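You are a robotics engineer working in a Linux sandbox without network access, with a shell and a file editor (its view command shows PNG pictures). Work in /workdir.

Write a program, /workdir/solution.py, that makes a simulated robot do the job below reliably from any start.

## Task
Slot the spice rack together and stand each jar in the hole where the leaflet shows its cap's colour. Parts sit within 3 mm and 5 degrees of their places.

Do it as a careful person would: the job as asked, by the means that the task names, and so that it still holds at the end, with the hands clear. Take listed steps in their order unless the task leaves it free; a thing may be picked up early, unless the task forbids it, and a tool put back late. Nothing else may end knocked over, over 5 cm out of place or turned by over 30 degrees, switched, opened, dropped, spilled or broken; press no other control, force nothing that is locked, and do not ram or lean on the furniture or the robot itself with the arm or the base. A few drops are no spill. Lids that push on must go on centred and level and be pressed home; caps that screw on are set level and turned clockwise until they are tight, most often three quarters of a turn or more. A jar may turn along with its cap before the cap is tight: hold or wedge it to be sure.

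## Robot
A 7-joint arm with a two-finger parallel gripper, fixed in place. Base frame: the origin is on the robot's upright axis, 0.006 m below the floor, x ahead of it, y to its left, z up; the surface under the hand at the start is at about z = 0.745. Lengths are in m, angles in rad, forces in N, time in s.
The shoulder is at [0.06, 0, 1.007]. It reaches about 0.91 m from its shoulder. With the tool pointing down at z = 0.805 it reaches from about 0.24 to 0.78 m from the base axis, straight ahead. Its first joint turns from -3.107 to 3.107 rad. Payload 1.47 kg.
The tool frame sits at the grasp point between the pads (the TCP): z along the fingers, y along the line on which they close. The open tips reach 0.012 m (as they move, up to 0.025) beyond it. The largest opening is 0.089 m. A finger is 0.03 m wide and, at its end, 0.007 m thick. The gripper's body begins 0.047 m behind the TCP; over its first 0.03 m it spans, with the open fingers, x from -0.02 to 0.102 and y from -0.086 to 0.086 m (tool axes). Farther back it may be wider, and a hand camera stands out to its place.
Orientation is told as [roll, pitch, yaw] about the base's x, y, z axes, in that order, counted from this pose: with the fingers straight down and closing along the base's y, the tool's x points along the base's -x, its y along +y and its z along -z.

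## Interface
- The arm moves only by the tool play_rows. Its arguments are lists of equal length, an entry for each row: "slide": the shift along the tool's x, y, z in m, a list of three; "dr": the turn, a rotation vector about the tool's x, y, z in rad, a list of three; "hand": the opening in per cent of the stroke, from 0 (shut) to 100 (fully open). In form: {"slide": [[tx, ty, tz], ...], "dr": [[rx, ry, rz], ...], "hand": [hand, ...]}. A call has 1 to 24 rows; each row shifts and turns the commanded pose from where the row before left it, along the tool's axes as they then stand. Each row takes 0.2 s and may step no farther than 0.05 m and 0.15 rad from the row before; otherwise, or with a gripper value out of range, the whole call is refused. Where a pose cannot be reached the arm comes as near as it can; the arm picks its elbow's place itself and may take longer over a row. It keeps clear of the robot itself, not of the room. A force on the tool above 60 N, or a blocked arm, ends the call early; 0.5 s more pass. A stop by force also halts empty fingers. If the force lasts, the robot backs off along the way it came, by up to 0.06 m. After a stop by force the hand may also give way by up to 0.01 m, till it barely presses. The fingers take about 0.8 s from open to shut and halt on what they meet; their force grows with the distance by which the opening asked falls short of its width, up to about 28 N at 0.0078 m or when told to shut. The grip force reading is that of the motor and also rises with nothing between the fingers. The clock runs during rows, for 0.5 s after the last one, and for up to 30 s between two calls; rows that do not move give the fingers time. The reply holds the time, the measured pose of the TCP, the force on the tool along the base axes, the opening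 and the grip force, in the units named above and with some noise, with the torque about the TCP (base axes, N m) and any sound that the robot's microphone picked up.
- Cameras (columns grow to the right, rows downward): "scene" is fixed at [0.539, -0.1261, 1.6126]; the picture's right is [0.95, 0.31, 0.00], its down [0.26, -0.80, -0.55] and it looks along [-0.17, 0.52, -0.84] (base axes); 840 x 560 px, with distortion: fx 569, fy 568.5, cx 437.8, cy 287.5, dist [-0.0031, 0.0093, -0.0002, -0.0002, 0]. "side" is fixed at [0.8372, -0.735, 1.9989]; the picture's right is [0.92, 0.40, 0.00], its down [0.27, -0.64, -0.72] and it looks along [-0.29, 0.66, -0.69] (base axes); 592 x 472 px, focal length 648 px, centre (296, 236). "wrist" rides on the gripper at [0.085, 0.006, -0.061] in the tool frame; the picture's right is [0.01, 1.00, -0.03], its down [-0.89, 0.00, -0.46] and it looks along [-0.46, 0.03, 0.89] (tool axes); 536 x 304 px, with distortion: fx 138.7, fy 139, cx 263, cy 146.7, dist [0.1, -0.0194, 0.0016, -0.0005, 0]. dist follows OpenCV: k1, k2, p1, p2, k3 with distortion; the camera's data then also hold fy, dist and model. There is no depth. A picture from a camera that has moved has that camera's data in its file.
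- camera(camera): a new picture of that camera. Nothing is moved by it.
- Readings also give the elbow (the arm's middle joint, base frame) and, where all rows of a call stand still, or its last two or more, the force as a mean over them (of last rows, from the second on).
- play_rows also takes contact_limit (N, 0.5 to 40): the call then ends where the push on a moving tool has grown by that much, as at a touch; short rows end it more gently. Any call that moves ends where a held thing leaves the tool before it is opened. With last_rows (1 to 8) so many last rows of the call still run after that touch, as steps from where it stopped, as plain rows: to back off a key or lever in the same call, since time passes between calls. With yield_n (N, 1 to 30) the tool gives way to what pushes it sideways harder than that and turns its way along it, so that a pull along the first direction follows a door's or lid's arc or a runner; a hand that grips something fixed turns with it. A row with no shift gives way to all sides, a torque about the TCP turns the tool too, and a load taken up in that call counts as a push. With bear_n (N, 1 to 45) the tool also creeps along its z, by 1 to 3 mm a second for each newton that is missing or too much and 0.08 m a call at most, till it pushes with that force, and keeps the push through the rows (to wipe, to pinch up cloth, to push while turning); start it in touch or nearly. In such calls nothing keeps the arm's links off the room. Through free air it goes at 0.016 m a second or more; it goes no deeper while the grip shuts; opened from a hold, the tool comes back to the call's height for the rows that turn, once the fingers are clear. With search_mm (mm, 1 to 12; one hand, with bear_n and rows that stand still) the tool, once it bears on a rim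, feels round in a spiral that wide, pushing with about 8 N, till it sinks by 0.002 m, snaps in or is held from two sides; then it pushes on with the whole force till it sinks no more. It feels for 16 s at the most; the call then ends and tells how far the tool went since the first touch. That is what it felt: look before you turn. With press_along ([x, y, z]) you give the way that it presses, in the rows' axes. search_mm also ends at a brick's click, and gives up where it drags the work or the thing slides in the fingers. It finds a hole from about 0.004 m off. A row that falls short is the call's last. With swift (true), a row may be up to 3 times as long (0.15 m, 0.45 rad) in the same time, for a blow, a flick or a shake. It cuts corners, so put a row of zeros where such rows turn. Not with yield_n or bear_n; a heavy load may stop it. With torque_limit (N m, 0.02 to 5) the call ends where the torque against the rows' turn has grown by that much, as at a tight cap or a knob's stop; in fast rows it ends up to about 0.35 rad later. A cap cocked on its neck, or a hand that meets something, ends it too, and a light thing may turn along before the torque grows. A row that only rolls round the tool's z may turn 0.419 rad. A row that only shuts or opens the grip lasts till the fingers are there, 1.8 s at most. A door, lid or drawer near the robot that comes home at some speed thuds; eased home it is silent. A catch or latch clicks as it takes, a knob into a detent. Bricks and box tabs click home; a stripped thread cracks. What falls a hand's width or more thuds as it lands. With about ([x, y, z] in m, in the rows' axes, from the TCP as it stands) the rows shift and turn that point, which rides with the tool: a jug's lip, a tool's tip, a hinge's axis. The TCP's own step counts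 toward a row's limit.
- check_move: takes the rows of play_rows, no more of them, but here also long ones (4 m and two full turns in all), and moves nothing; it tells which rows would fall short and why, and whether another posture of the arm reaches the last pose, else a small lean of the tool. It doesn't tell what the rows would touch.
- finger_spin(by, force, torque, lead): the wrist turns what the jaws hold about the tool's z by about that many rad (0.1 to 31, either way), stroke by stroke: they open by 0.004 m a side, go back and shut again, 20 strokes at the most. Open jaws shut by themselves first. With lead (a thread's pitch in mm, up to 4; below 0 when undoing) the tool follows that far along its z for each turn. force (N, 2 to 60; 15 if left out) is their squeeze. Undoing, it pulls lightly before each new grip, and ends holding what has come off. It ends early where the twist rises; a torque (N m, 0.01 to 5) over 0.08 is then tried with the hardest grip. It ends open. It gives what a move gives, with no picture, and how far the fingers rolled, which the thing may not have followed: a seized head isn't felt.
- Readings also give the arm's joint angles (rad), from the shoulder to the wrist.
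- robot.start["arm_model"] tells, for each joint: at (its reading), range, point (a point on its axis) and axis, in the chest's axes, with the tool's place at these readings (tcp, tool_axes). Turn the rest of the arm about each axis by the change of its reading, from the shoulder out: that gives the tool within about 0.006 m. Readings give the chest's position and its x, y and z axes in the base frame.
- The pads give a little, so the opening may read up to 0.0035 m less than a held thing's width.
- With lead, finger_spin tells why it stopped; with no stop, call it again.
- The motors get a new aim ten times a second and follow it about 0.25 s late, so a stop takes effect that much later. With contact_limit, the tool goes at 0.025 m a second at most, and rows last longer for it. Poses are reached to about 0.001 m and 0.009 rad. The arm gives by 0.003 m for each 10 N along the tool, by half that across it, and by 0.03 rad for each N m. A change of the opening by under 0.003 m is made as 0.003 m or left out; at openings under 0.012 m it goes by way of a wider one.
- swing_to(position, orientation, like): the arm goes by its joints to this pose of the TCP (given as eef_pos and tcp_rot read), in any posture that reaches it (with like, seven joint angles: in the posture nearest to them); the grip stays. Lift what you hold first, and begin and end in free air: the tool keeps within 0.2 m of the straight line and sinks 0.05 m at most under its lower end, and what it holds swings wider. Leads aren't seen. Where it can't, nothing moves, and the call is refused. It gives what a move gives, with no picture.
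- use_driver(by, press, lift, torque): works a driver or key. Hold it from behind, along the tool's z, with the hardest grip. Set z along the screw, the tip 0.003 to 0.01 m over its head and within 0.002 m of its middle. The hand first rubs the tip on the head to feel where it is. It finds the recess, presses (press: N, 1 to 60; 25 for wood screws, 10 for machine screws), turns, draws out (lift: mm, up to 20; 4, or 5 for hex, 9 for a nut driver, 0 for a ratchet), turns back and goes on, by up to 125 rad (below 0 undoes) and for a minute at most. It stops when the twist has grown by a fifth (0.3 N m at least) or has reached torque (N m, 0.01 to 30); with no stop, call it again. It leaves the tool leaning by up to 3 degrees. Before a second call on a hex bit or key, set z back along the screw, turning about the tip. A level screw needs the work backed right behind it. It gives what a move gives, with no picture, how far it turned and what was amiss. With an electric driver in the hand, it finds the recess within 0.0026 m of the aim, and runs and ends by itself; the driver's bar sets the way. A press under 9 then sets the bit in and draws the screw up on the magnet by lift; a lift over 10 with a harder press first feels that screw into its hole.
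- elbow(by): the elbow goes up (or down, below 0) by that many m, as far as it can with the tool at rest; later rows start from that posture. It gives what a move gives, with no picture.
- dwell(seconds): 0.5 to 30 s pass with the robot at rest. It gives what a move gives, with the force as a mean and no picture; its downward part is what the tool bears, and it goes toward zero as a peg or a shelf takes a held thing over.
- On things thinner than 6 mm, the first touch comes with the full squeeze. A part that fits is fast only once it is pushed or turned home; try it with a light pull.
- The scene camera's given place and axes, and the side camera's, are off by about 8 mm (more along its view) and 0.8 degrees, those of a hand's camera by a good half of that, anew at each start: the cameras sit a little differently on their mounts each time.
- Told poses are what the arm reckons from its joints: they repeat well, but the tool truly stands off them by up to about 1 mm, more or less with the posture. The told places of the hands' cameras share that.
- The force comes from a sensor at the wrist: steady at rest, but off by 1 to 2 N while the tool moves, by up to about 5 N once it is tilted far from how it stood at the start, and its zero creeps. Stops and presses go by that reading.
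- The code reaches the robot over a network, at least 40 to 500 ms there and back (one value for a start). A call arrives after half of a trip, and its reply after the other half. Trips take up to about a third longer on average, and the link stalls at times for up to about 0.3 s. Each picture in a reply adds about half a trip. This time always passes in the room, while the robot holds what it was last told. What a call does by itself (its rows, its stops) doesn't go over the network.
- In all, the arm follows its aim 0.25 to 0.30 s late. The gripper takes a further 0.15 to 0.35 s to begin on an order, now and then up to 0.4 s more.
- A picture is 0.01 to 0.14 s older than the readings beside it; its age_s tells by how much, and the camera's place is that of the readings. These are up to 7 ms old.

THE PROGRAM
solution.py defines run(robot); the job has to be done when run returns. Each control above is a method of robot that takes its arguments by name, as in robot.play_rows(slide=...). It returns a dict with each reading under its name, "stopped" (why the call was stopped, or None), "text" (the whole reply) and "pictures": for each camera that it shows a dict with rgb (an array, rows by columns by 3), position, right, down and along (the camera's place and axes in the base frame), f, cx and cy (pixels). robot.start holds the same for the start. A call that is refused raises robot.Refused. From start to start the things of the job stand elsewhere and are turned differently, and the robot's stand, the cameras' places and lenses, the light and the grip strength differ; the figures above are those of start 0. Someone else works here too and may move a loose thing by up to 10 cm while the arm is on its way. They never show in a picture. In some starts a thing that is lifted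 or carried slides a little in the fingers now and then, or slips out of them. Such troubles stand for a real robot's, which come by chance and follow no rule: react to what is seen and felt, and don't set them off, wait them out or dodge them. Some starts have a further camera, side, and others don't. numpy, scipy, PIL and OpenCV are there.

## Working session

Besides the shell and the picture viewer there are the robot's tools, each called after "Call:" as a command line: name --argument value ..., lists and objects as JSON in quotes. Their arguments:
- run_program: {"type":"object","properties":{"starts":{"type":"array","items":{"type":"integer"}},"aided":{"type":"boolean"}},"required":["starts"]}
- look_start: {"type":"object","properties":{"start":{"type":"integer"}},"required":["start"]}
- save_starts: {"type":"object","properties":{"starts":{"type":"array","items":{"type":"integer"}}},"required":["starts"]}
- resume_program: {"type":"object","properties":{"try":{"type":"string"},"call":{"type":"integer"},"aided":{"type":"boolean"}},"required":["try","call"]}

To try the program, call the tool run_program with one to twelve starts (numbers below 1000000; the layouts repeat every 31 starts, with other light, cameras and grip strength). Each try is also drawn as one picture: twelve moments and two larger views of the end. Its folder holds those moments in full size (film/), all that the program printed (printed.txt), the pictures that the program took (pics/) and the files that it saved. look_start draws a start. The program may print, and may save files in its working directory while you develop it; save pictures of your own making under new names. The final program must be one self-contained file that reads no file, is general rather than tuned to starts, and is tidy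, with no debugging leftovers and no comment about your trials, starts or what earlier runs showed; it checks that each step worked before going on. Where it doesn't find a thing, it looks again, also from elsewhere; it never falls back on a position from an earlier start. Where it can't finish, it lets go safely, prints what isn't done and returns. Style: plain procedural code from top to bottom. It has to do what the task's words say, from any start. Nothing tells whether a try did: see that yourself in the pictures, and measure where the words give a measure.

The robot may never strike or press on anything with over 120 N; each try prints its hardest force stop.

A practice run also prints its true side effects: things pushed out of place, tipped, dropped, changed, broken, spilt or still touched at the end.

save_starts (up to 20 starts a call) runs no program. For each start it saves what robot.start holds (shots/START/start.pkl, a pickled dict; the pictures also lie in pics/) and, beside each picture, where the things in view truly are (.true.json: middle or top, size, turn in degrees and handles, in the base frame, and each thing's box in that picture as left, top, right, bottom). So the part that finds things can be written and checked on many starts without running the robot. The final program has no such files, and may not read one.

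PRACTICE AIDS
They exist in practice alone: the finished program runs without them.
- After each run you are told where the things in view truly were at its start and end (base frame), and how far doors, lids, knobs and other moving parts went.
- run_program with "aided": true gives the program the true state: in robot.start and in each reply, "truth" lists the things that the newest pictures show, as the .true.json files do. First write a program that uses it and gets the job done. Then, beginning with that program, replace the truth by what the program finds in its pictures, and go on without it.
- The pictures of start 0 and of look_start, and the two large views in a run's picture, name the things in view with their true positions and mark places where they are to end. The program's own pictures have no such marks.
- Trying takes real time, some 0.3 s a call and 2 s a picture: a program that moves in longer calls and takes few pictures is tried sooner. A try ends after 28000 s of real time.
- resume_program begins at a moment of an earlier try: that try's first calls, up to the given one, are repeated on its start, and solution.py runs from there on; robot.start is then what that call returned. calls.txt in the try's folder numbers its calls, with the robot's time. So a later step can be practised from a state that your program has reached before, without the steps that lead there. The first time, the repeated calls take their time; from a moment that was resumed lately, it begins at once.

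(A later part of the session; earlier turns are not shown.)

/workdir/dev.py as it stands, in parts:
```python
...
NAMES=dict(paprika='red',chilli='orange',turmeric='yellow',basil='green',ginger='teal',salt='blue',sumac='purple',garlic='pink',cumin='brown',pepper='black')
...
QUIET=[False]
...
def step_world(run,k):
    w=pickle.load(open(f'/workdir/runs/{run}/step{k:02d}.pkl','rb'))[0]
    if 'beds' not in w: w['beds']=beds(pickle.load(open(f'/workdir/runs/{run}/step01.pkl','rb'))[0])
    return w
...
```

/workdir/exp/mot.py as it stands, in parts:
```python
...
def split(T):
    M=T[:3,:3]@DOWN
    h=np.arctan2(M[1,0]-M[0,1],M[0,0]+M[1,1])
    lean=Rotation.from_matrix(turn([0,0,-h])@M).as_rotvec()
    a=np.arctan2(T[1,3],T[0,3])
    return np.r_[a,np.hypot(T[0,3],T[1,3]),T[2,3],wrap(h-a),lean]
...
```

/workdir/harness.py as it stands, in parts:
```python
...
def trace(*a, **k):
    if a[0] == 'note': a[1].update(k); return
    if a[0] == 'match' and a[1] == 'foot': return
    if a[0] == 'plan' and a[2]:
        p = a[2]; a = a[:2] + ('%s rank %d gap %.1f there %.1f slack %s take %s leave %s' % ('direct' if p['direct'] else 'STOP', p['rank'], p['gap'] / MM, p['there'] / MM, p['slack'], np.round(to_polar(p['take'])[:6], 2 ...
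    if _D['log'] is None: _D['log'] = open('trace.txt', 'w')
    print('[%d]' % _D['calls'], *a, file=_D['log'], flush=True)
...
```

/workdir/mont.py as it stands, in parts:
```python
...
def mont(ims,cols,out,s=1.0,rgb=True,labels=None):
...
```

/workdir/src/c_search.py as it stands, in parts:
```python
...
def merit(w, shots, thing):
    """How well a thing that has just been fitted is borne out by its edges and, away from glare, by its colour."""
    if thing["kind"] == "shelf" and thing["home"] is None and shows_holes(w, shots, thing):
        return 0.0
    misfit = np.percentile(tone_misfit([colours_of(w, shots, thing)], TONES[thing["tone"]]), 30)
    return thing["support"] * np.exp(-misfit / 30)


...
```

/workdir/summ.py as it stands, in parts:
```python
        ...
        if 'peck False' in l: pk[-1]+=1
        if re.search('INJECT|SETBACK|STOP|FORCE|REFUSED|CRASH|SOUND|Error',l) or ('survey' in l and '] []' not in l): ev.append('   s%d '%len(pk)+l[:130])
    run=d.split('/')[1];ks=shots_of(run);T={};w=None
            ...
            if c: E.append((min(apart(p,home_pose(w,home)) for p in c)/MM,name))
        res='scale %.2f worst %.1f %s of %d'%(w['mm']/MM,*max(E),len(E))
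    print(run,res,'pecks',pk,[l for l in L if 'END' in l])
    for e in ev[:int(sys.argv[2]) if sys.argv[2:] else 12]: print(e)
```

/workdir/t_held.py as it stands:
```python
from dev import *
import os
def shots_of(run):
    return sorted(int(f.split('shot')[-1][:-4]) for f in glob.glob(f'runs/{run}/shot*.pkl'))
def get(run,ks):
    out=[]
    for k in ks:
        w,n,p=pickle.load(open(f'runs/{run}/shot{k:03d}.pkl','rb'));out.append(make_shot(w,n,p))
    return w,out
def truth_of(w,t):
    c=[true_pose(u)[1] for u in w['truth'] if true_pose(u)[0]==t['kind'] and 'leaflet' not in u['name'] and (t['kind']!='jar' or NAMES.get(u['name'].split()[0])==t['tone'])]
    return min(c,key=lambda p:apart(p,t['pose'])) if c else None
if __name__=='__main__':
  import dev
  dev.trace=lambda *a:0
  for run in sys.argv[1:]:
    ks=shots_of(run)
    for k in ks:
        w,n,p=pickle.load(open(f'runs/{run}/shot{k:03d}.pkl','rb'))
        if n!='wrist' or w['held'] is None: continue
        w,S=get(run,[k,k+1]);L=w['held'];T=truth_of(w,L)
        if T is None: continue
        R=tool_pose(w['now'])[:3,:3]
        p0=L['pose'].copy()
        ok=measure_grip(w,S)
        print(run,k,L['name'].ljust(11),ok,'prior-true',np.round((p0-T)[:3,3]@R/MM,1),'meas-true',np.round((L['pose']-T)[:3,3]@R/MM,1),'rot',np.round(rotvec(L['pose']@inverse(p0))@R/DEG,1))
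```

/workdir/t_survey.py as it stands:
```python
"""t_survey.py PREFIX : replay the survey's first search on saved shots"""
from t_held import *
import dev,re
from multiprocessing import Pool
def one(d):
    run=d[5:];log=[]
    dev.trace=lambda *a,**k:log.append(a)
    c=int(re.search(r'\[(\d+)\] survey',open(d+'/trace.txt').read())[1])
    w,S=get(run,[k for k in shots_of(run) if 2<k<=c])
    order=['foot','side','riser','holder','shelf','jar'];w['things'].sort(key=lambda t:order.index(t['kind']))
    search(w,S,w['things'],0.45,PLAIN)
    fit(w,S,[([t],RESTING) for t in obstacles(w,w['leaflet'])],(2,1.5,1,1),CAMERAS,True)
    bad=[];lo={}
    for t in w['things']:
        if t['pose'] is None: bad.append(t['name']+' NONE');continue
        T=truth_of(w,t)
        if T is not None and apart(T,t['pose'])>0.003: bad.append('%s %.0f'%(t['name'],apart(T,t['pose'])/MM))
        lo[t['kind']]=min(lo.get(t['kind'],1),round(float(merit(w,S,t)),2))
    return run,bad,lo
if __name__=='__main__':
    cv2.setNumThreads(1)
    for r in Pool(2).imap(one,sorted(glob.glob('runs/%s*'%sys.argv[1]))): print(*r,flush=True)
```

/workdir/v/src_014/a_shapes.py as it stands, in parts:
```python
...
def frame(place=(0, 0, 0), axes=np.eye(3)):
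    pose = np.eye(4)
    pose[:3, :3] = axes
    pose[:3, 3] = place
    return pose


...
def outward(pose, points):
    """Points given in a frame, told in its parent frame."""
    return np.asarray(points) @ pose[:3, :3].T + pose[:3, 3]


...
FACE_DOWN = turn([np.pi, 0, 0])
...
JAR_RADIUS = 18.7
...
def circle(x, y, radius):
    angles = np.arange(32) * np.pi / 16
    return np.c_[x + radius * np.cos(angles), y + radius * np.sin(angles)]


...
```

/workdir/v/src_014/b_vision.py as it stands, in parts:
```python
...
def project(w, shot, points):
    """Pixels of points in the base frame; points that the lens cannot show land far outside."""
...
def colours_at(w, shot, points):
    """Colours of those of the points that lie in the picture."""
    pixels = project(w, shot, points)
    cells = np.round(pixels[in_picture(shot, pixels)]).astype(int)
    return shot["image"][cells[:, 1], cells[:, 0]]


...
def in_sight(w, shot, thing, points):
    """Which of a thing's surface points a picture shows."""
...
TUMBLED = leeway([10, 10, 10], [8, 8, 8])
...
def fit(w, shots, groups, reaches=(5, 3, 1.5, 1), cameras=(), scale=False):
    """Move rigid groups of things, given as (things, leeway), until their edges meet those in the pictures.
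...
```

Call:
run_program --starts '[35,34]' --aided true

```text
start 35: the program ran to its end; ended at 1966 s after 587 calls; force stops 0; side effects: pepper jar on the floor; picture: runs/018_start35/film.png
truly, at the start (base frame, m): spice rack foot middle [0.51, 0.034, 0.742], turned -81.0 degrees; stepped side middle [0.359, 0.236, 0.793], turned 94.0 degrees; jar holder middle [0.423, 0.377, 0.752], turned -175.0 degrees; stepped side middle [0.504, 0.245, 0.793], turned 94.0 degrees; jar holder middle [0.428, 0.299, 0.752], turned -169.0 degrees; riser board middle [0.414, 0.049, 0.771], turned 98.0 degrees; step shelf middle [0.334, 0.044, 0.752], turned -88.0 degrees; garlic jar middle [0.344, -0.167, 0.782], turned -74.0 degrees; chilli jar middle [0.323, -0.278, 0.774], turned -141.0 degrees; cumin jar middle [0.447, -0.291, 0.774], turned 6.0 degrees; pepper jar middle [0.624, -0.29, 0.774], turned 119.0 degrees; ginger jar middle [0.444, -0.154, 0.782], turned -85.0 degrees; paprika jar middle [0.678, -0.031, 0.774], turned 144.0 degrees; basil jar middle [0.569, -0.171, 0.782], turned -45.0 degrees; turmeric jar middle [0.589, -0.216, 0.782], turned -108.0 degrees; sumac jar middle [0.481, -0.225, 0.782], turned -21.0 degrees
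truly, at the end (base frame, m): spice rack foot middle [0.512, 0.034, 0.742], turned -81.0 degrees; stepped side middle [0.494, 0.151, 0.791], turned -81.0 degrees; jar holder middle [0.477, 0.028, 0.781], turned 99.0 degrees; stepped side middle [0.529, -0.083, 0.791], turned -81.0 degrees; jar holder middle [0.546, 0.039, 0.831], turned 99.0 degrees; riser board middle [0.527, 0.037, 0.769], turned -81.0 degrees; step shelf middle [0.547, 0.039, 0.802], turned 99.0 degrees; garlic jar middle [0.533, 0.125, 0.846], turned -30.0 degrees; chilli jar middle [0.54, 0.081, 0.846], turned -40.0 degrees; cumin jar middle [0.546, 0.039, 0.846], turned 22.0 degrees; pepper jar middle [0.417, -0.6, 0.012], turned 73.0 degrees; ginger jar middle [0.444, -0.154, 0.782], turned -85.0 degrees; paprika jar middle [0.678, -0.031, 0.774], turned 144.0 degrees; basil jar middle [0.569, -0.171, 0.782], turned -45.0 degrees; turmeric jar middle [0.589, -0.216, 0.782], turned -108.0 degrees; sumac jar middle [0.481, -0.225, 0.782], turned -21.0 degrees
or the arm.
Looking again: there is no way to take hold of the purple jar.
Trying again: there is no free way for the arm.
Trying again: there is no free way for the arm.
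Trying again: there is no free way for the arm.
Looking again: there is no way to take hold of the purple jar.
Trying again: there is no free way for the arm.
Trying again: there is no free way for the arm.
Trying again: there is no free way for the arm.
Looking again: there is no way to take hold of the purple jar.
Trying again: there is no free way for the arm.
Trying again: there is no free way for the arm.
Trying again: there is no free way for the arm.
Looking again: there is no way to take hold of the blue jar.
Trying again: there is no free way for the arm.
Trying again: there is no free way for the arm.
Trying again: there is no free way for the arm.
Looking again: there is no way to take hold of the blue jar.
Trying again: there is no free way for the arm.
Trying again: there is no free way for the arm.
Trying again: there is no free way for the arm.
Looking again: there is no way to take hold of the blue jar.
Trying again: there is no free way for the arm.
Trying again: there is no free way for the arm.
Trying again: there is no free way for the arm.
Looking again: there is no way to take hold of the blue jar.
Trying again: there is no free way for the arm.
Trying again: there is no free way for the arm.
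Trying again: there is no free way for the arm.
Looking again: there is no way to take hold of the blue jar.
Trying again: there is no free way for the arm.
Trying again: there is no free way for the arm.
Trying again: there is no free way for the arm.
Looking again: there is no way to take hold of the blue jar.
Trying again: the arm did not get where it was sent (out of reach).
Trying again: the arm did not get where it was sent (out of reach).
Trying again: the arm did not get where it was sent (out of reach).
Trying again: there is no free way for the arm.
Trying again: there is no free way for the arm.
Trying again: there is no free way for the arm.
Trying again: the arm did not get where it was sent (out of reach).
Trying again: the arm did not get where it was sent (out of reach).
Trying again: the arm did not get where it was sent (out of reach).
Trying again: there is no free way for the arm.
Trying again: there is no free way for the arm.
Trying again: there is no free way for the arm.
Not done: black jar, teal jar, red jar, green jar, yellow jar, purple jar, blue jar.

start 34: the program ran to its end; ended at 1314 s after 561 calls; force stops 0; side effects: none; picture: runs/018_start34/film.png
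truly, at the start (base frame, m): spice rack foot middle [0.444, 0.514, 0.745], turned -52.0 degrees; stepped side middle [0.178, 0.548, 0.801], turned 133.0 degrees; jar holder middle [0.136, 0.712, 0.755], turned 40.0 degrees; stepped side middle [0.295, 0.657, 0.801], turned 133.0 degrees; jar holder middle [0.275, 0.383, 0.755], turned -49.0 degrees; riser board middle [0.329, 0.436, 0.777], turned 136.0 degrees; step shelf middle [0.193, 0.649, 0.755], turned -138.0 degrees; basil jar middle [0.359, 0.187, 0.781], turned 136.0 degrees; chilli jar middle [0.455, 0.147, 0.788], turned 57.0 degrees; cumin jar middle [0.645, 0.284, 0.788], turned 40.0 degrees; sumac jar middle [0.424, 0.251, 0.788], turned 167.0 degrees; ginger jar middle [0.508, 0.194, 0.788], turned 121.0 degrees; paprika jar middle [0.617, 0.517, 0.781], turned -173.0 degrees; garlic jar middle [0.553, 0.239, 0.788], turned -163.0 degrees; salt jar middle [0.61, 0.337, 0.788], turned -119.0 degrees; turmeric jar middle [0.508, 0.277, 0.788], turned -165.0 degrees
truly, at the end (base frame, m): spice rack foot middle [0.444, 0.515, 0.745], turned -52.0 degrees; stepped side middle [0.364, 0.617, 0.799], turned -51.0 degrees; jar holder middle [0.415, 0.491, 0.787], turned -52.0 degrees; stepped side middle [0.525, 0.413, 0.799], turned -52.0 degrees; jar holder middle [0.475, 0.539, 0.843], turned -52.0 degrees; riser board middle [0.457, 0.526, 0.774], turned 129.0 degrees; step shelf middle [0.474, 0.539, 0.811], turned 128.0 degrees; basil jar middle [0.416, 0.615, 0.86], turned 55.0 degrees; chilli jar middle [0.445, 0.577, 0.86], turned 45.0 degrees; cumin jar middle [0.475, 0.539, 0.86], turned -176.0 degrees; sumac jar middle [0.504, 0.501, 0.86], turned -108.0 degrees; ginger jar middle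 [0.535, 0.465, 0.86], turned -145.0 degrees; paprika jar middle [0.354, 0.567, 0.8], turned 72.0 degrees; garlic jar middle [0.385, 0.529, 0.8], turned -53.0 degrees; salt jar middle [0.414, 0.492, 0.8], turned -165.0 degrees; turmeric jar middle [0.445, 0.453, 0.8], turned 142.0 degrees
Looking again: the side is not where it was.
Looking again: the holder is not where it was.
Looking again: the green jar is not where it was.
Looking again: laid.
Looking again: the purple jar is not where it was.
Looking again: the red jar is not where it was.
Looking again: laid.
Looking again: laid.
The rack is built and each jar stands in its hole.
```

```bash
cd /workdir; python3 summ.py 018 45
```

```text
018_start34 scale 1.07 worst 2.9 teal jar of 15 pecks [0, 0, 0, 0, 0, 0, 0, 0, 0, 0, 0, 0, 0, 0, 0, 1] ['[561] END real 1318 cpu 149']
   s1 [31] INJECT shove side [ 0.006 -0.027  0.   ] -1
   s1 [35] SETBACK the side is not where it was
   s5 [159] INJECT shove holder [-0.038 -0.017  0.   ] 0
   s6 [186] SETBACK the holder is not where it was
   s7 [220] INJECT shove green jar [0.033 0.03  0.   ] 11
   s7 [223] SETBACK the green jar is not where it was
   s8 [273] INJECT lay orange jar True
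   s8 [273] SETBACK laid
   s9 [306] INJECT lay brown jar False
   s10 [325] INJECT shove purple jar [-0.045  0.018  0.   ] 5
   s10 [328] SETBACK the purple jar is not where it was
   s12 [375] INJECT shove red jar [ 0.028 -0.012  0.   ] -10
   s12 [375] INJECT lay red jar False
   s12 [378] SETBACK the red jar is not where it was
   s15 [463] INJECT lay yellow jar True
   s15 [463] SETBACK laid
   s16 [511] INJECT lay black jar True
   s16 [511] SETBACK laid
018_start35 scale 0.97 worst 1034.1 black jar of 15 pecks [0, 0, 1, 0, 0, 0, 0, 0, 0, 0, 0, 0, 0, 0, 0, 0, 0, 0, 0, 0, 0, 0, 0] ['[587] END real 2282 cpu 854']
   s3 [86] INJECT shove foot [0.024 0.004 0.   ] 5
   s4 [121] INJECT shove shelf [ 0.022 -0.024  0.   ] -12
   s4 [124] SETBACK the shelf is not where it was
   s5 [163] INJECT shove holder [0.016 0.01  0.   ] 10
   s5 [163] INJECT shove foot [-0.009 -0.013  0.   ] -17
   s5 [166] SETBACK the holder is not where it was
   s7 [227] INJECT shove pink jar [0.033 0.068 0.   ] -7
   s7 [230] SETBACK the pink jar is not where it was
   s8 [281] INJECT lay orange jar True
   s8 [281] SETBACK laid
   s8 [293] plan orange jar STOP rank 11 gap 11.9 there 11.2 slack 0.02 take [-0.86  0.36  0.77  0.6  -0.    0.01] leave [ 0.68  0.47  0
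   s9 [336] INJECT shove brown jar [0.078 0.042 0.   ] -3
   s9 [336] INJECT shove foot [ 0.018 -0.007  0.   ] 6
   s9 [340] SETBACK the brown jar is not where it was
   s9 [367] INJECT lay brown jar True
   s9 [367] SETBACK laid
   s9 [378] SETBACK there is no way to take hold of the brown jar
   s9 [389] SETBACK there is no way to take hold of the brown jar
   s9 [400] SETBACK there is no way to take hold of the brown jar
   s10 [448] SOUND heard: thud
   s10 [448] INJECT lay black jar True
   s10 [448] SETBACK laid
   s10 [480] SETBACK there is no way to take hold of the black jar
   s10 [481] SETBACK look_round there is no free way for the arm
   s10 [481] SETBACK look_round there is no free way for the arm
   s10 [481] SETBACK look_round there is no free way for the arm
   s10 [481] SETBACK there is no way to take hold of the black jar
   s10 [482] SETBACK look_round there is no free way for the arm
   s10 [482] SETBACK look_round there is no free way for the arm
   s10 [482] SETBACK look_round there is no free way for the arm
   s10 [482] SETBACK there is no way to take hold of the black jar
   s10 [483] SETBACK look_round there is no free way for the arm
   s10 [483] SETBACK look_round there is no free way for the arm
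   s10 [483] SETBACK look_round there is no free way for the arm
   s10 [483] SETBACK there is no way to take hold of the black jar
   s10 [484] SETBACK look_round there is no free way for the arm
   s10 [484] SETBACK look_round there is no free way for the arm
   s10 [484] SETBACK look_round there is no free way for the arm
   s10 [484] SETBACK there is no way to take hold of the black jar
   s10 [485] SETBACK look_round there is no free way for the arm
   s10 [485] SETBACK look_round there is no free way for the arm
   s10 [485] SETBACK look_round there is no free way for the arm
   s10 [485] SETBACK there is no way to take hold of the black jar
   s10 [486] SETBACK look_round there is no free way for the arm
   s10 [486] SETBACK look_round there is no free way for the arm
```

```bash
cd /workdir; grep -E "^\[(37[89]|389|400|411|4[4-8][0-9])\]" runs/018_start35/trace.txt | grep -v "refit [a-z]* jar" | grep -v "no free" | cut -c1-250 | head -36; cat > t_q.py <<'E'
from t_held import *
R='018_start35'
for k in (378,389,400,411,480):
    k=max(j for j in shots_of(R) if j<=k+3)
    w,S=get(R,[k])
    for t in w['things'][-2:]:
        if t['pose'] is not None: print(k,t['name'],t['pose'][:3,3],t['pose'][:3,2],[(u['centre'],u['tilt']) for u in w['truth'] if NAMES.get(u['name'].split()[0])==t['tone']])
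w=step_world(R,11);print(w['now']['eef_pos'],w['now']['joint angles'],w['cabinet'][:3,3],w['table'],w['mm'])
for t in w['things']: print(t['name'],None if t['pose'] is None else t['pose'][:3,3])
E
python3 t_q.py
```

```text
[378] refit foot 1.59 [600, 103, 203, 28, 1517, 1074, 448] [-0.2 -0.2 -0. ] [-0.   0.  -0.1]
[378] match brown jar [0.21 0.22 0.4 ]
[378] match brown jar [0.21 0.22 0.4  0.16 0.21 0.39]
[378] match brown jar [0.31 0.44 0.46 0.43 0.4  0.42 0.27 0.27 0.35 0.21 0.23 0.28 0.13 0.16 0.12 0.15 0.18 0.18 0.26 0.25 0.24 0.16 0.16 0.13 0.28 0.3  0.21 0.29 0.27 0.24 0.24 0.27 0.24 0.23 0.27 0.26]
[378] match brown jar [0.21 0.22 0.4  0.16 0.21 0.39 0.57 0.22 0.2  0.22]
[378] match brown jar [0.31 0.44 0.46 0.43 0.4  0.42 0.27 0.27 0.35 0.21 0.23 0.28 0.13 0.16 0.12 0.15 0.18 0.18 0.26 0.25 0.24 0.16 0.16 0.13 0.28 0.3  0.21 0.29 0.27 0.24 0.24 0.27 0.24 0.23 0.27 0.26 0.32 0.21 0.15
[378] plan brown jar None
[378] SETBACK there is no way to take hold of the brown jar
[389] refit foot 1.58 [599, 102, 203, 28, 1518, 1074, 450] [ 0.1 -0.1 -0. ] [-0.  0.  0.]
[389] plan brown jar None
[389] SETBACK there is no way to take hold of the brown jar
[400] refit foot 1.58 [598, 103, 203, 28, 1518, 1071, 449] [ 0.1 -0.  -0. ] [-0.  0. -0.]
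[400] plan brown jar None
[400] SETBACK there is no way to take hold of the brown jar
[411] refit foot 1.58 [585, 100, 203, 28, 1501, 1064, 449] [-0.1 -0.  -0. ] [-0.  0.  0.]
[411] match brown jar [0.2  0.24 0.18]
[411] match brown jar [0.2  0.24 0.18 0.37 0.2  0.19]
[411] match brown jar [0.37 0.44 0.49 0.39 0.4  0.44 0.24 0.28 0.24 0.13 0.17 0.14 0.12 0.14 0.11 0.15 0.2  0.16 0.27 0.26 0.34 0.19 0.19 0.28 0.52 0.21 0.29 0.23 0.2  0.24 0.17]
[411] match brown jar [0.2  0.24 0.18 0.37 0.2  0.19 0.19 0.18 0.19 0.25]
[411] match brown jar [0.37 0.44 0.49 0.39 0.4  0.44 0.24 0.28 0.24 0.13 0.17 0.14 0.12 0.14 0.11 0.15 0.2  0.16 0.27 0.26 0.34 0.19 0.19 0.28 0.52 0.21 0.29 0.23 0.2  0.24 0.17 0.21 0.23 0.21 0.15 0.17 0.23 0.48 0.74
[411] plan brown jar direct rank 9 gap 9.8 there 7.7 slack 0.02 take [-0.69  0.49  0.77  0.25  0.    0.43] leave [ 0.05  0.48  0.87  1.32  0.   -1.13]
[441] elbow [0.098, 0.735, -0.803, 1.791, 1.22, 0.81, 1.587]
[442]   now [-0.288, 0.578, -0.307, 1.826, 0.873, 0.583, 1.738]
[448] SOUND heard: thud
[448] INJECT lay black jar True
[448] SETBACK laid
[460] refit foot 1.43 [620, 67, 139, 6, 550, 752, 298] [ 0.1  0.3 -0.1] [-0.   0.   0.1]
[460] refit foot 1.43 [619, 67, 139, 6, 550, 754, 298] [-0.1 -0.  -0.1] [-0.  0. -0.]
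[460] match black jar [0.33 0.1  0.27]
[460] match black jar [0.33 0.1  0.27 0.17 0.13 0.28]
[460] match black jar [0.33 0.32 0.36 0.36 0.49 0.41 0.31 0.24 0.29 0.26 0.24 0.34 0.32 0.37 0.3  0.26 0.24 0.24 0.32 0.32 0.32 0.34 0.34 0.38 0.25 0.28 0.23 0.24 0.32 0.26 0.29 0.31 0.28 0.29 0.32 0.3 ]
[460] match black jar [0.33 0.1  0.27 0.17 0.13 0.28 0.17 0.16 0.24 0.12]
[460] match black jar [0.33 0.32 0.36 0.36 0.49 0.41 0.31 0.24 0.29 0.26 0.24 0.34 0.32 0.37 0.3  0.26 0.24 0.24 0.32 0.32 0.32 0.34 0.34 0.38 0.25 0.28 0.23 0.24 0.32 0.26 0.29 0.31 0.28 0.29 0.32 0.3  0.31 0.3  0.29
[468] refit foot 1.5 [1153, 167, 285, 6, 1528, 1496, 591] [-0.2 -0.  -0. ] [-0.  0. -0.]
[468] match black jar [0.22 0.09 0.25]
[468] match black jar [0.22 0.09 0.25 0.2  0.09 0.08]
381 brown jar [ 0.997 -0.052  0.778] [-0. -0.  1.] [([0.424, -0.303, 0.751], 90)]
381 black jar [ 0.623 -0.291  0.773] [-0.  0.  1.] [([0.624, -0.29, 0.774], 0)]
392 brown jar [ 0.997 -0.052  0.778] [-0. -0.  1.] [([0.424, -0.303, 0.751], 90)]
392 black jar [ 0.623 -0.291  0.773] [-0.  0.  1.] [([0.624, -0.29, 0.774], 0)]
403 brown jar [ 0.997 -0.052  0.778] [-0. -0.  1.] [([0.424, -0.303, 0.751], 90)]
403 black jar [ 0.624 -0.291  0.773] [-0.  0.  1.] [([0.624, -0.29, 0.774], 0)]
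414 brown jar [ 0.423 -0.304  0.751] [ 0.904 -0.427  0.011] [([0.424, -0.303, 0.751], 90)]
414 black jar [ 0.623 -0.291  0.773] [-0. -0.  1.] [([0.624, -0.29, 0.774], 0)]
480 brown jar [0.546 0.039 0.845] [ 0.004 -0.002  1.   ] [([0.546, 0.039, 0.846], 0)]
[0.3893, -0.0228, 0.9881] [-0.274, -0.721, 0.173, 2.656, 0.169, 0.955, -0.192] [0.685 0.107 1.283] 0.7329136201867422 0.0009657910356694206
foot [0.512 0.033 0.742]
side [0.494 0.151 0.791]
side [ 0.529 -0.083  0.79 ]
riser [0.527 0.036 0.769]
holder [0.478 0.028 0.78 ]
holder [0.546 0.039 0.83 ]
shelf [0.546 0.039 0.801]
red jar [ 0.678 -0.031  0.773]
orange jar [0.539 0.081 0.845]
yellow jar [ 0.589 -0.217  0.781]
green jar [ 0.569 -0.172  0.781]
teal jar [ 0.444 -0.154  0.781]
blue jar [ 0.416 -0.233  0.782]
purple jar [ 0.481 -0.226  0.781]
pink jar [0.532 0.124 0.845]
brown jar [0.546 0.039 0.845]
black jar [ 0.15  -0.006  0.754]
```

```bash
cd /workdir; cat > /tmp/e.py <<'E'
import sys; sys.path.insert(0,'/workdir')
s=open('/workdir/summ.py').read()
s=s.replace("""*max(E),len(E))
""","""*max(E),len(E))+' tilt %d'%max(u['tilt'] for u in T if 'leaflet' not in u['name'])
""").replace("INJECT|SETBACK|STOP|","INJECT|SETBACK|STOPPED|")
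s=s.replace("""    for e in ev[""","""    ev=[e for i,e in enumerate(ev) if e.split('] ')[-1] not in [x.split('] ')[-1] for x in ev[max(0,i-6):i]][:-1] and 'laid' not in e and 'injected' not in e]
    for e in ev[""")
open('/workdir/summ.py','w').write(s)
E
python3 /tmp/e.py; python3 summ.py 018 0; cat > t_q.py <<'E'
from t_held import *
import re
QUIET[0]=True
def cap_contrast(w, shots, jar):
    rings = [outward(jar["pose"], np.c_[circle(0, 0, JAR_RADIUS), np.full(32, z)] * w["mm"]) for z in (33, 19, -34)]
    G=[]
    for shot in shots:
        seen = np.all([in_sight(w, shot, jar, ring) for ring in rings], 0)&(rings[1][:,2]>jar['pose'][2,3]+0.008)
        G.append(np.stack([np.log(colours_at(w, shot, ring[seen])) for ring in rings],1))
    G=np.vstack(G)
    return np.median(G[:,0]-G[:,2],0), np.median(np.linalg.norm(G[:,1]-G[:,0],axis=1)-np.linalg.norm(G[:,1]-G[:,2],axis=1))
ims=[]
for run,tone,a,b in [('018_start35','orange',281,293),('018_start35','brown',401,411),('018_start34','orange',273,285),('018_start34','yellow',463,474),('018_start34','black',511,522),('014_start15','purple',216,227)]:
    ks=[k for k in shots_of(run) if a<k<=b];_,S=get(run,ks);w,H=get(run,[min(k for k in shots_of(run) if k>b)])
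    t=[t for t in w['things'] if t['tone']==tone][0];p=t['pose'];o=''
    for q in (p,p@frame(axes=FACE_DOWN)):
        t['pose']=q;fit(w,S,[([t],TUMBLED)],(4,2,1));c=cap_contrast(w,S,t);o+=' | sup %.2f merit %.2f d %s c %.2f'%(t['support'],merit(w,S,t),np.round(c[0],2),c[1])
    print(run,tone,len(S),o)
    for s in S[:2]+H:
        c=project(w,s,p[None,:3,3])[0];ims.append(cv2.getRectSubPix(np.clip(s['image']*170,0,255).astype(np.uint8),(110,110),tuple(c)))
mont(ims,9,'v/q.png',1.8)
E
python3 t_q.py; OMP_NUM_THREADS=1 python3 t_survey.py '01[378]' | cut -c1-200
```

```text
018_start34 scale 1.07 worst 2.9 teal jar of 15 tilt 0 pecks [0, 0, 0, 0, 0, 0, 0, 0, 0, 0, 0, 0, 0, 0, 0, 1] ['[561] END real 1318 cpu 149']
018_start35 scale 0.97 worst 1034.1 black jar of 15 tilt 90 pecks [0, 0, 1, 0, 0, 0, 0, 0, 0, 0, 0, 0, 0, 0, 0, 0, 0, 0, 0, 0, 0, 0, 0] ['[587] END real 2282 cpu 854']
018_start35 orange 5  | sup 0.78 merit 0.76 d [0.33 0.63 0.08] c 0.32 | sup 0.74 merit 0.51 d [-0.33 -0.66 -0.09] c -0.53
018_start35 brown 5  | sup 0.82 merit 0.77 d [-0.11 -0.2  -0.12] c 0.09 | sup 0.78 merit 0.74 d [0.18 0.26 0.13] c -0.32
018_start34 orange 5  | sup 0.89 merit 0.84 d [0.43 0.74 0.09] c 0.49 | sup 0.82 merit 0.54 d [-0.4  -0.65 -0.08] c -0.62
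013_start0 [] {'foot': 0.86, 'side': 0.68, 'riser': 0.85, 'holder': 0.83, 'shelf': 0.74, 'jar': 0.66}
013_start1 [] {'foot': 0.86, 'side': 0.71, 'riser': 0.78, 'holder': 0.77, 'shelf': 0.75, 'jar': 0.62}
013_start10 ['purple jar NONE'] {'foot': 0.87, 'side': 0.55, 'riser': 0.89, 'holder': 0.8, 'shelf': 0.75, 'jar': 0.71}
013_start11 [] {'foot': 0.88, 'side': 0.75, 'riser': 0.83, 'holder': 0.79, 'shelf': 0.8, 'jar': 0.73}
013_start14 [] {'foot': 0.93, 'side': 0.76, 'riser': 0.86, 'holder': 0.79, 'shelf': 0.88, 'jar': 0.79}
013_start15 [] {'foot': 0.88, 'side': 0.73, 'riser': 0.86, 'holder': 0.8, 'shelf': 0.81, 'jar': 0.8}
013_start4 [] {'foot': 0.88, 'side': 0.51, 'riser': 0.89, 'holder': 0.78, 'shelf': 0.84, 'jar': 0.76}
013_start5 [] {'foot': 0.87, 'side': 0.78, 'riser': 0.83, 'holder': 0.84, 'shelf': 0.89, 'jar': 0.79}
013_start7 [] {'foot': 0.82, 'side': 0.58, 'riser': 0.84, 'holder': 0.78, 'shelf': 0.82, 'jar': 0.7}
013_start8 [] {'foot': 0.89, 'side': 0.67, 'riser': 0.85, 'holder': 0.82, 'shelf': 0.85, 'jar': 0.78}
013_start9 [] {'foot': 0.83, 'side': 0.72, 'riser': 0.83, 'holder': 0.81, 'shelf': 0.81, 'jar': 0.56}
017_start32 [] {'foot': 0.88, 'side': 0.8, 'riser': 0.78, 'holder': 0.78, 'shelf': 0.8, 'jar': 0.8}
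017_start35 [] {'foot': 0.84, 'side': 0.65, 'riser': 0.86, 'holder': 0.8, 'shelf': 0.82, 'jar': 0.75}
018_start34 ['side 4'] {'foot': 0.91, 'side': 0.64, 'riser': 0.84, 'holder': 0.8, 'shelf': 0.83, 'jar': 0.76}
018_start35 [] {'foot': 0.84, 'side': 0.65, 'riser': 0.86, 'holder': 0.8, 'shelf': 0.82, 'jar': 0.75}Traceback (most recent call last):
  File "/workdir/t_q.py", line 16, in <module>
    for q in (p,p@frame(axes=FACE_DOWN)):
                ~^~~~~~~~~~~~~~~~~~~~~~
ValueError: matmul: Input operand 0 does not have enough dimensions (has 0, gufunc core with signature (n?,k),(k,m?)->(n?,m?) requires 1)
```

View /workdir/v/q.png

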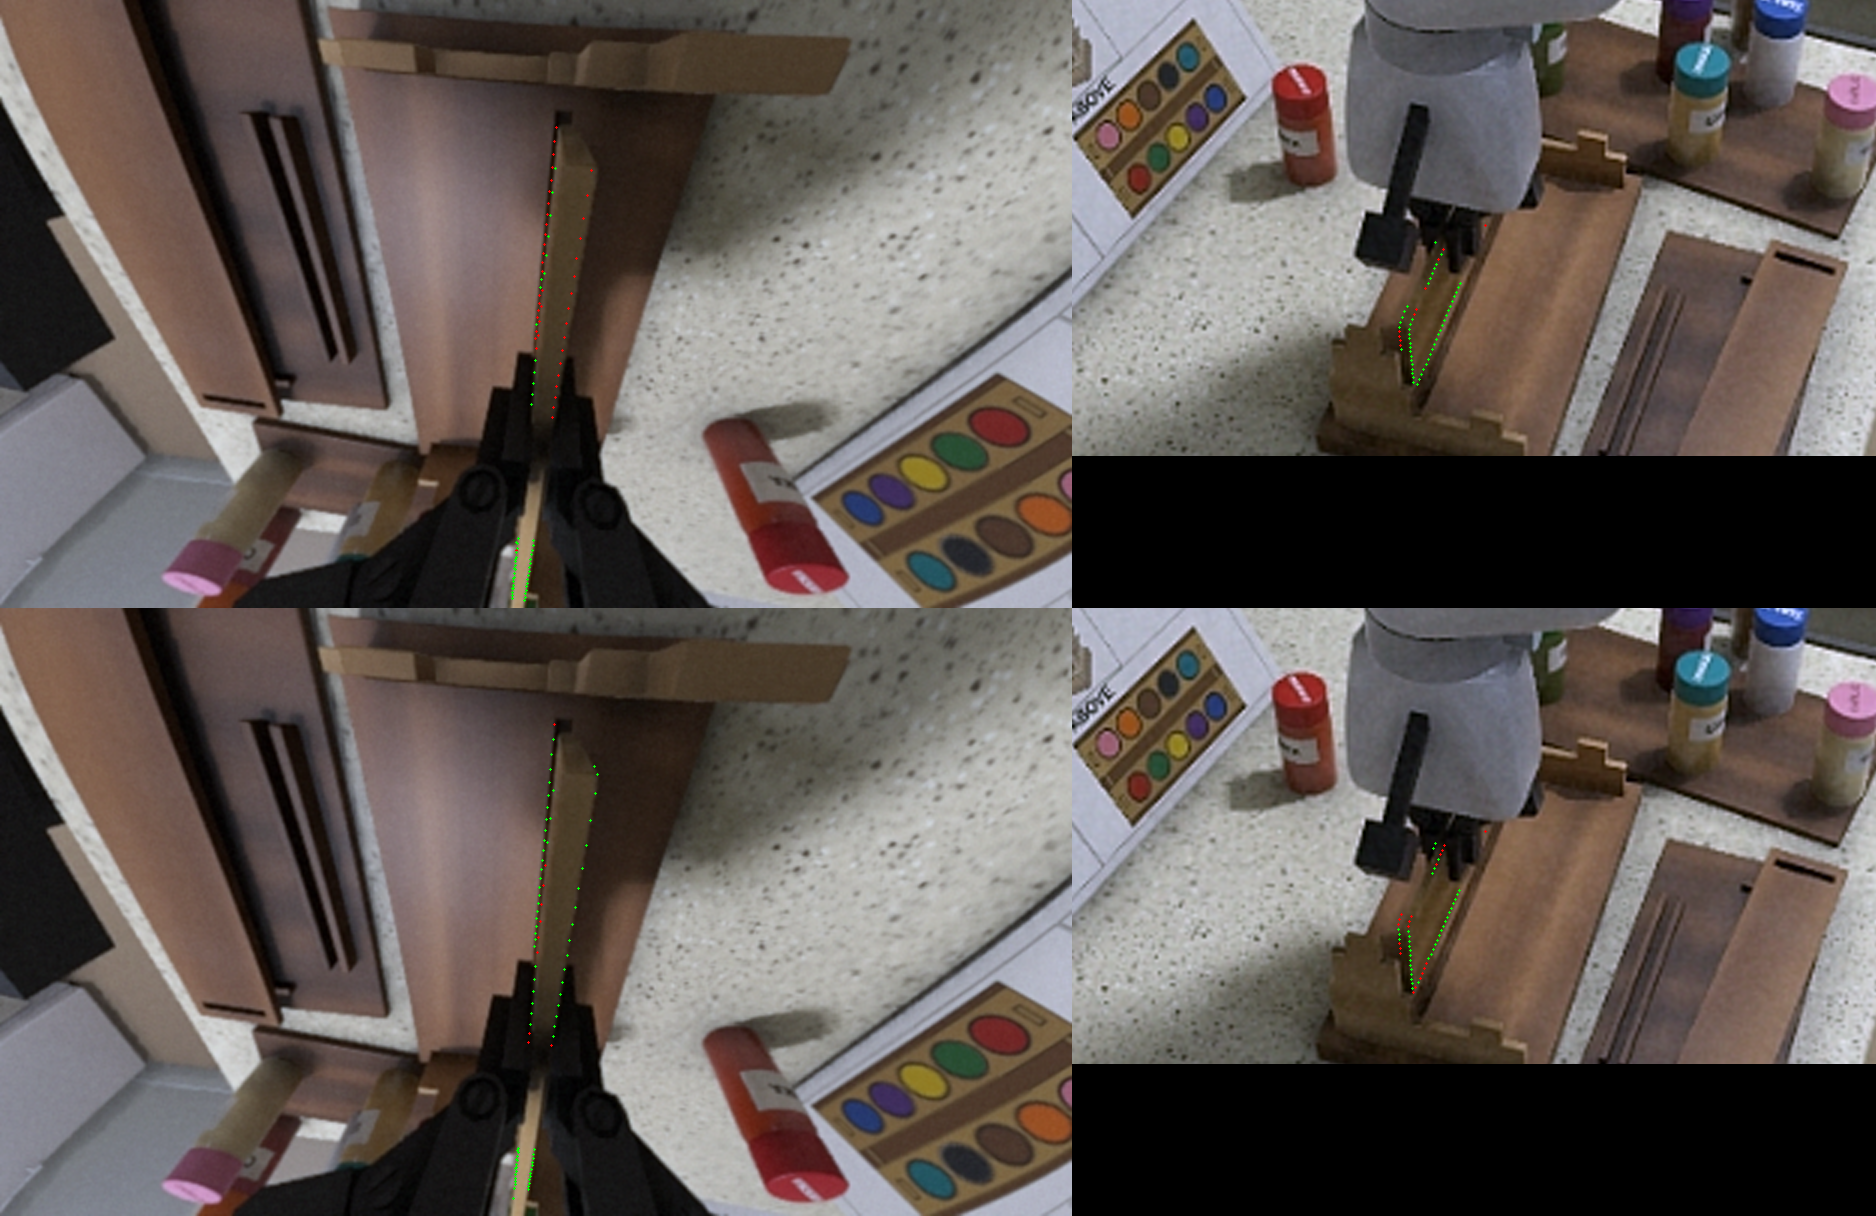

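```bash
cd /workdir; grep -hE "plan (yellow|black)" runs/018_start34/trace.txt | cut -c1-60; python3 - <<'E'
import re
s=open('/workdir/t_q.py').read()
s=s.replace("    ks=[k for","    b=min(c for c in map(int,re.findall(r'\\[(\\d+)\\] plan '+tone+' jar [dS]',open(f'runs/{run}/trace.txt').read())) if c>a)\n    ks=[k for")
s=s.replace("('018_start35','orange',281,293),('018_start35','brown',401,411),('018_start34','orange',273,285),","")
open('/workdir/t_q.py','w').write(s)
E
python3 t_q.py; grep -hE "refit [a-z]* jar (0\.|1\.[01])" runs/01[2347]*/trace.txt | awk '{print $5,$6}' | tr '\n' ' '; grep -h "gone?" runs/01[23478]*/trace.txt | cut -d' ' -f3- | tr '\n' ';'; grep -E "match yellow" runs/018_start34/trace.txt | cut -c1-200 | tail -9
```

```text
[476] plan yellow jar direct rank 7 gap 11.5 there 6.2 slack
[524] plan black jar direct rank 6 gap 11.1 there 10.1 slack
018_start34 yellow 5  | sup 0.95 merit 0.92 d [0.03 0.22 0.14] c 0.01 | sup 0.82 merit 0.67 d [-0.03 -0.22 -0.15] c -0.20
018_start34 black 5  | sup 0.83 merit 0.82 d [-0.41 -0.27 -0.14] c 0.26 | sup 0.80 merit 0.78 d [0.37 0.26 0.15] c -0.38
014_start15 purple 5  | sup 0.81 merit 0.80 d [0.14 0.3  1.01] c 0.35 | sup 0.70 merit 0.06 d [-0.13 -0.28 -1.01] c -0.91
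1.12 [37] 1.0 [49] 1.0 [56] 1.17 [63] 1.16 [85] 0.02 [77] 0.03 [77] 1.19 [68] 0.6 [52] 1.04 [50] 0.85 [51] 0.96 [51] 0.12 [196] 0.55 [82] 0.2 [118] 0.48 [82] 0.45 [75] 0.69 [81] 0.29 [217] 1.11 [231] 0.2 [225] 0.75 [70] 0.93 [79] 1.17 [109] 1.12 [30] 0.97 [68] 1.0 [61] 1.13 [78] 1.08 [52] 0.15 [52] 1.12 [52] 0.9 [285] 1.09 [268] 0.98 [276] 0.91 [235] 1.01 [61] 1.1 [78] 0.7 [160] holder 0.05 136;holder 0.0 119;holder 0.0 103;yellow jar 0.17 51;teal jar 0.0 66;pink jar 0.18 56;purple jar 0.28 64;blue jar 0.0 67;blue jar 0.01 59;purple jar 0.27 60;[31] match yellow jar [0.88 0.01 0.  ]
[476] match yellow jar [0.29 0.07 0.17]
[476] match yellow jar [0.29 0.07 0.17 0.11 0.17 0.24]
[476] match yellow jar [0.59 0.92 0.5  0.33 0.67 0.46 0.22 0.22 0.25 0.1  0.07 0.06 0.21 0.24 0.27 0.1  0.08 0.11 0.22 0.18 0.27 0.08 0.07 0.07 0.24 0.22 0.07 0.11 0.09 0.08 0.22 0.4  0.28 0.11 0.01 0
```

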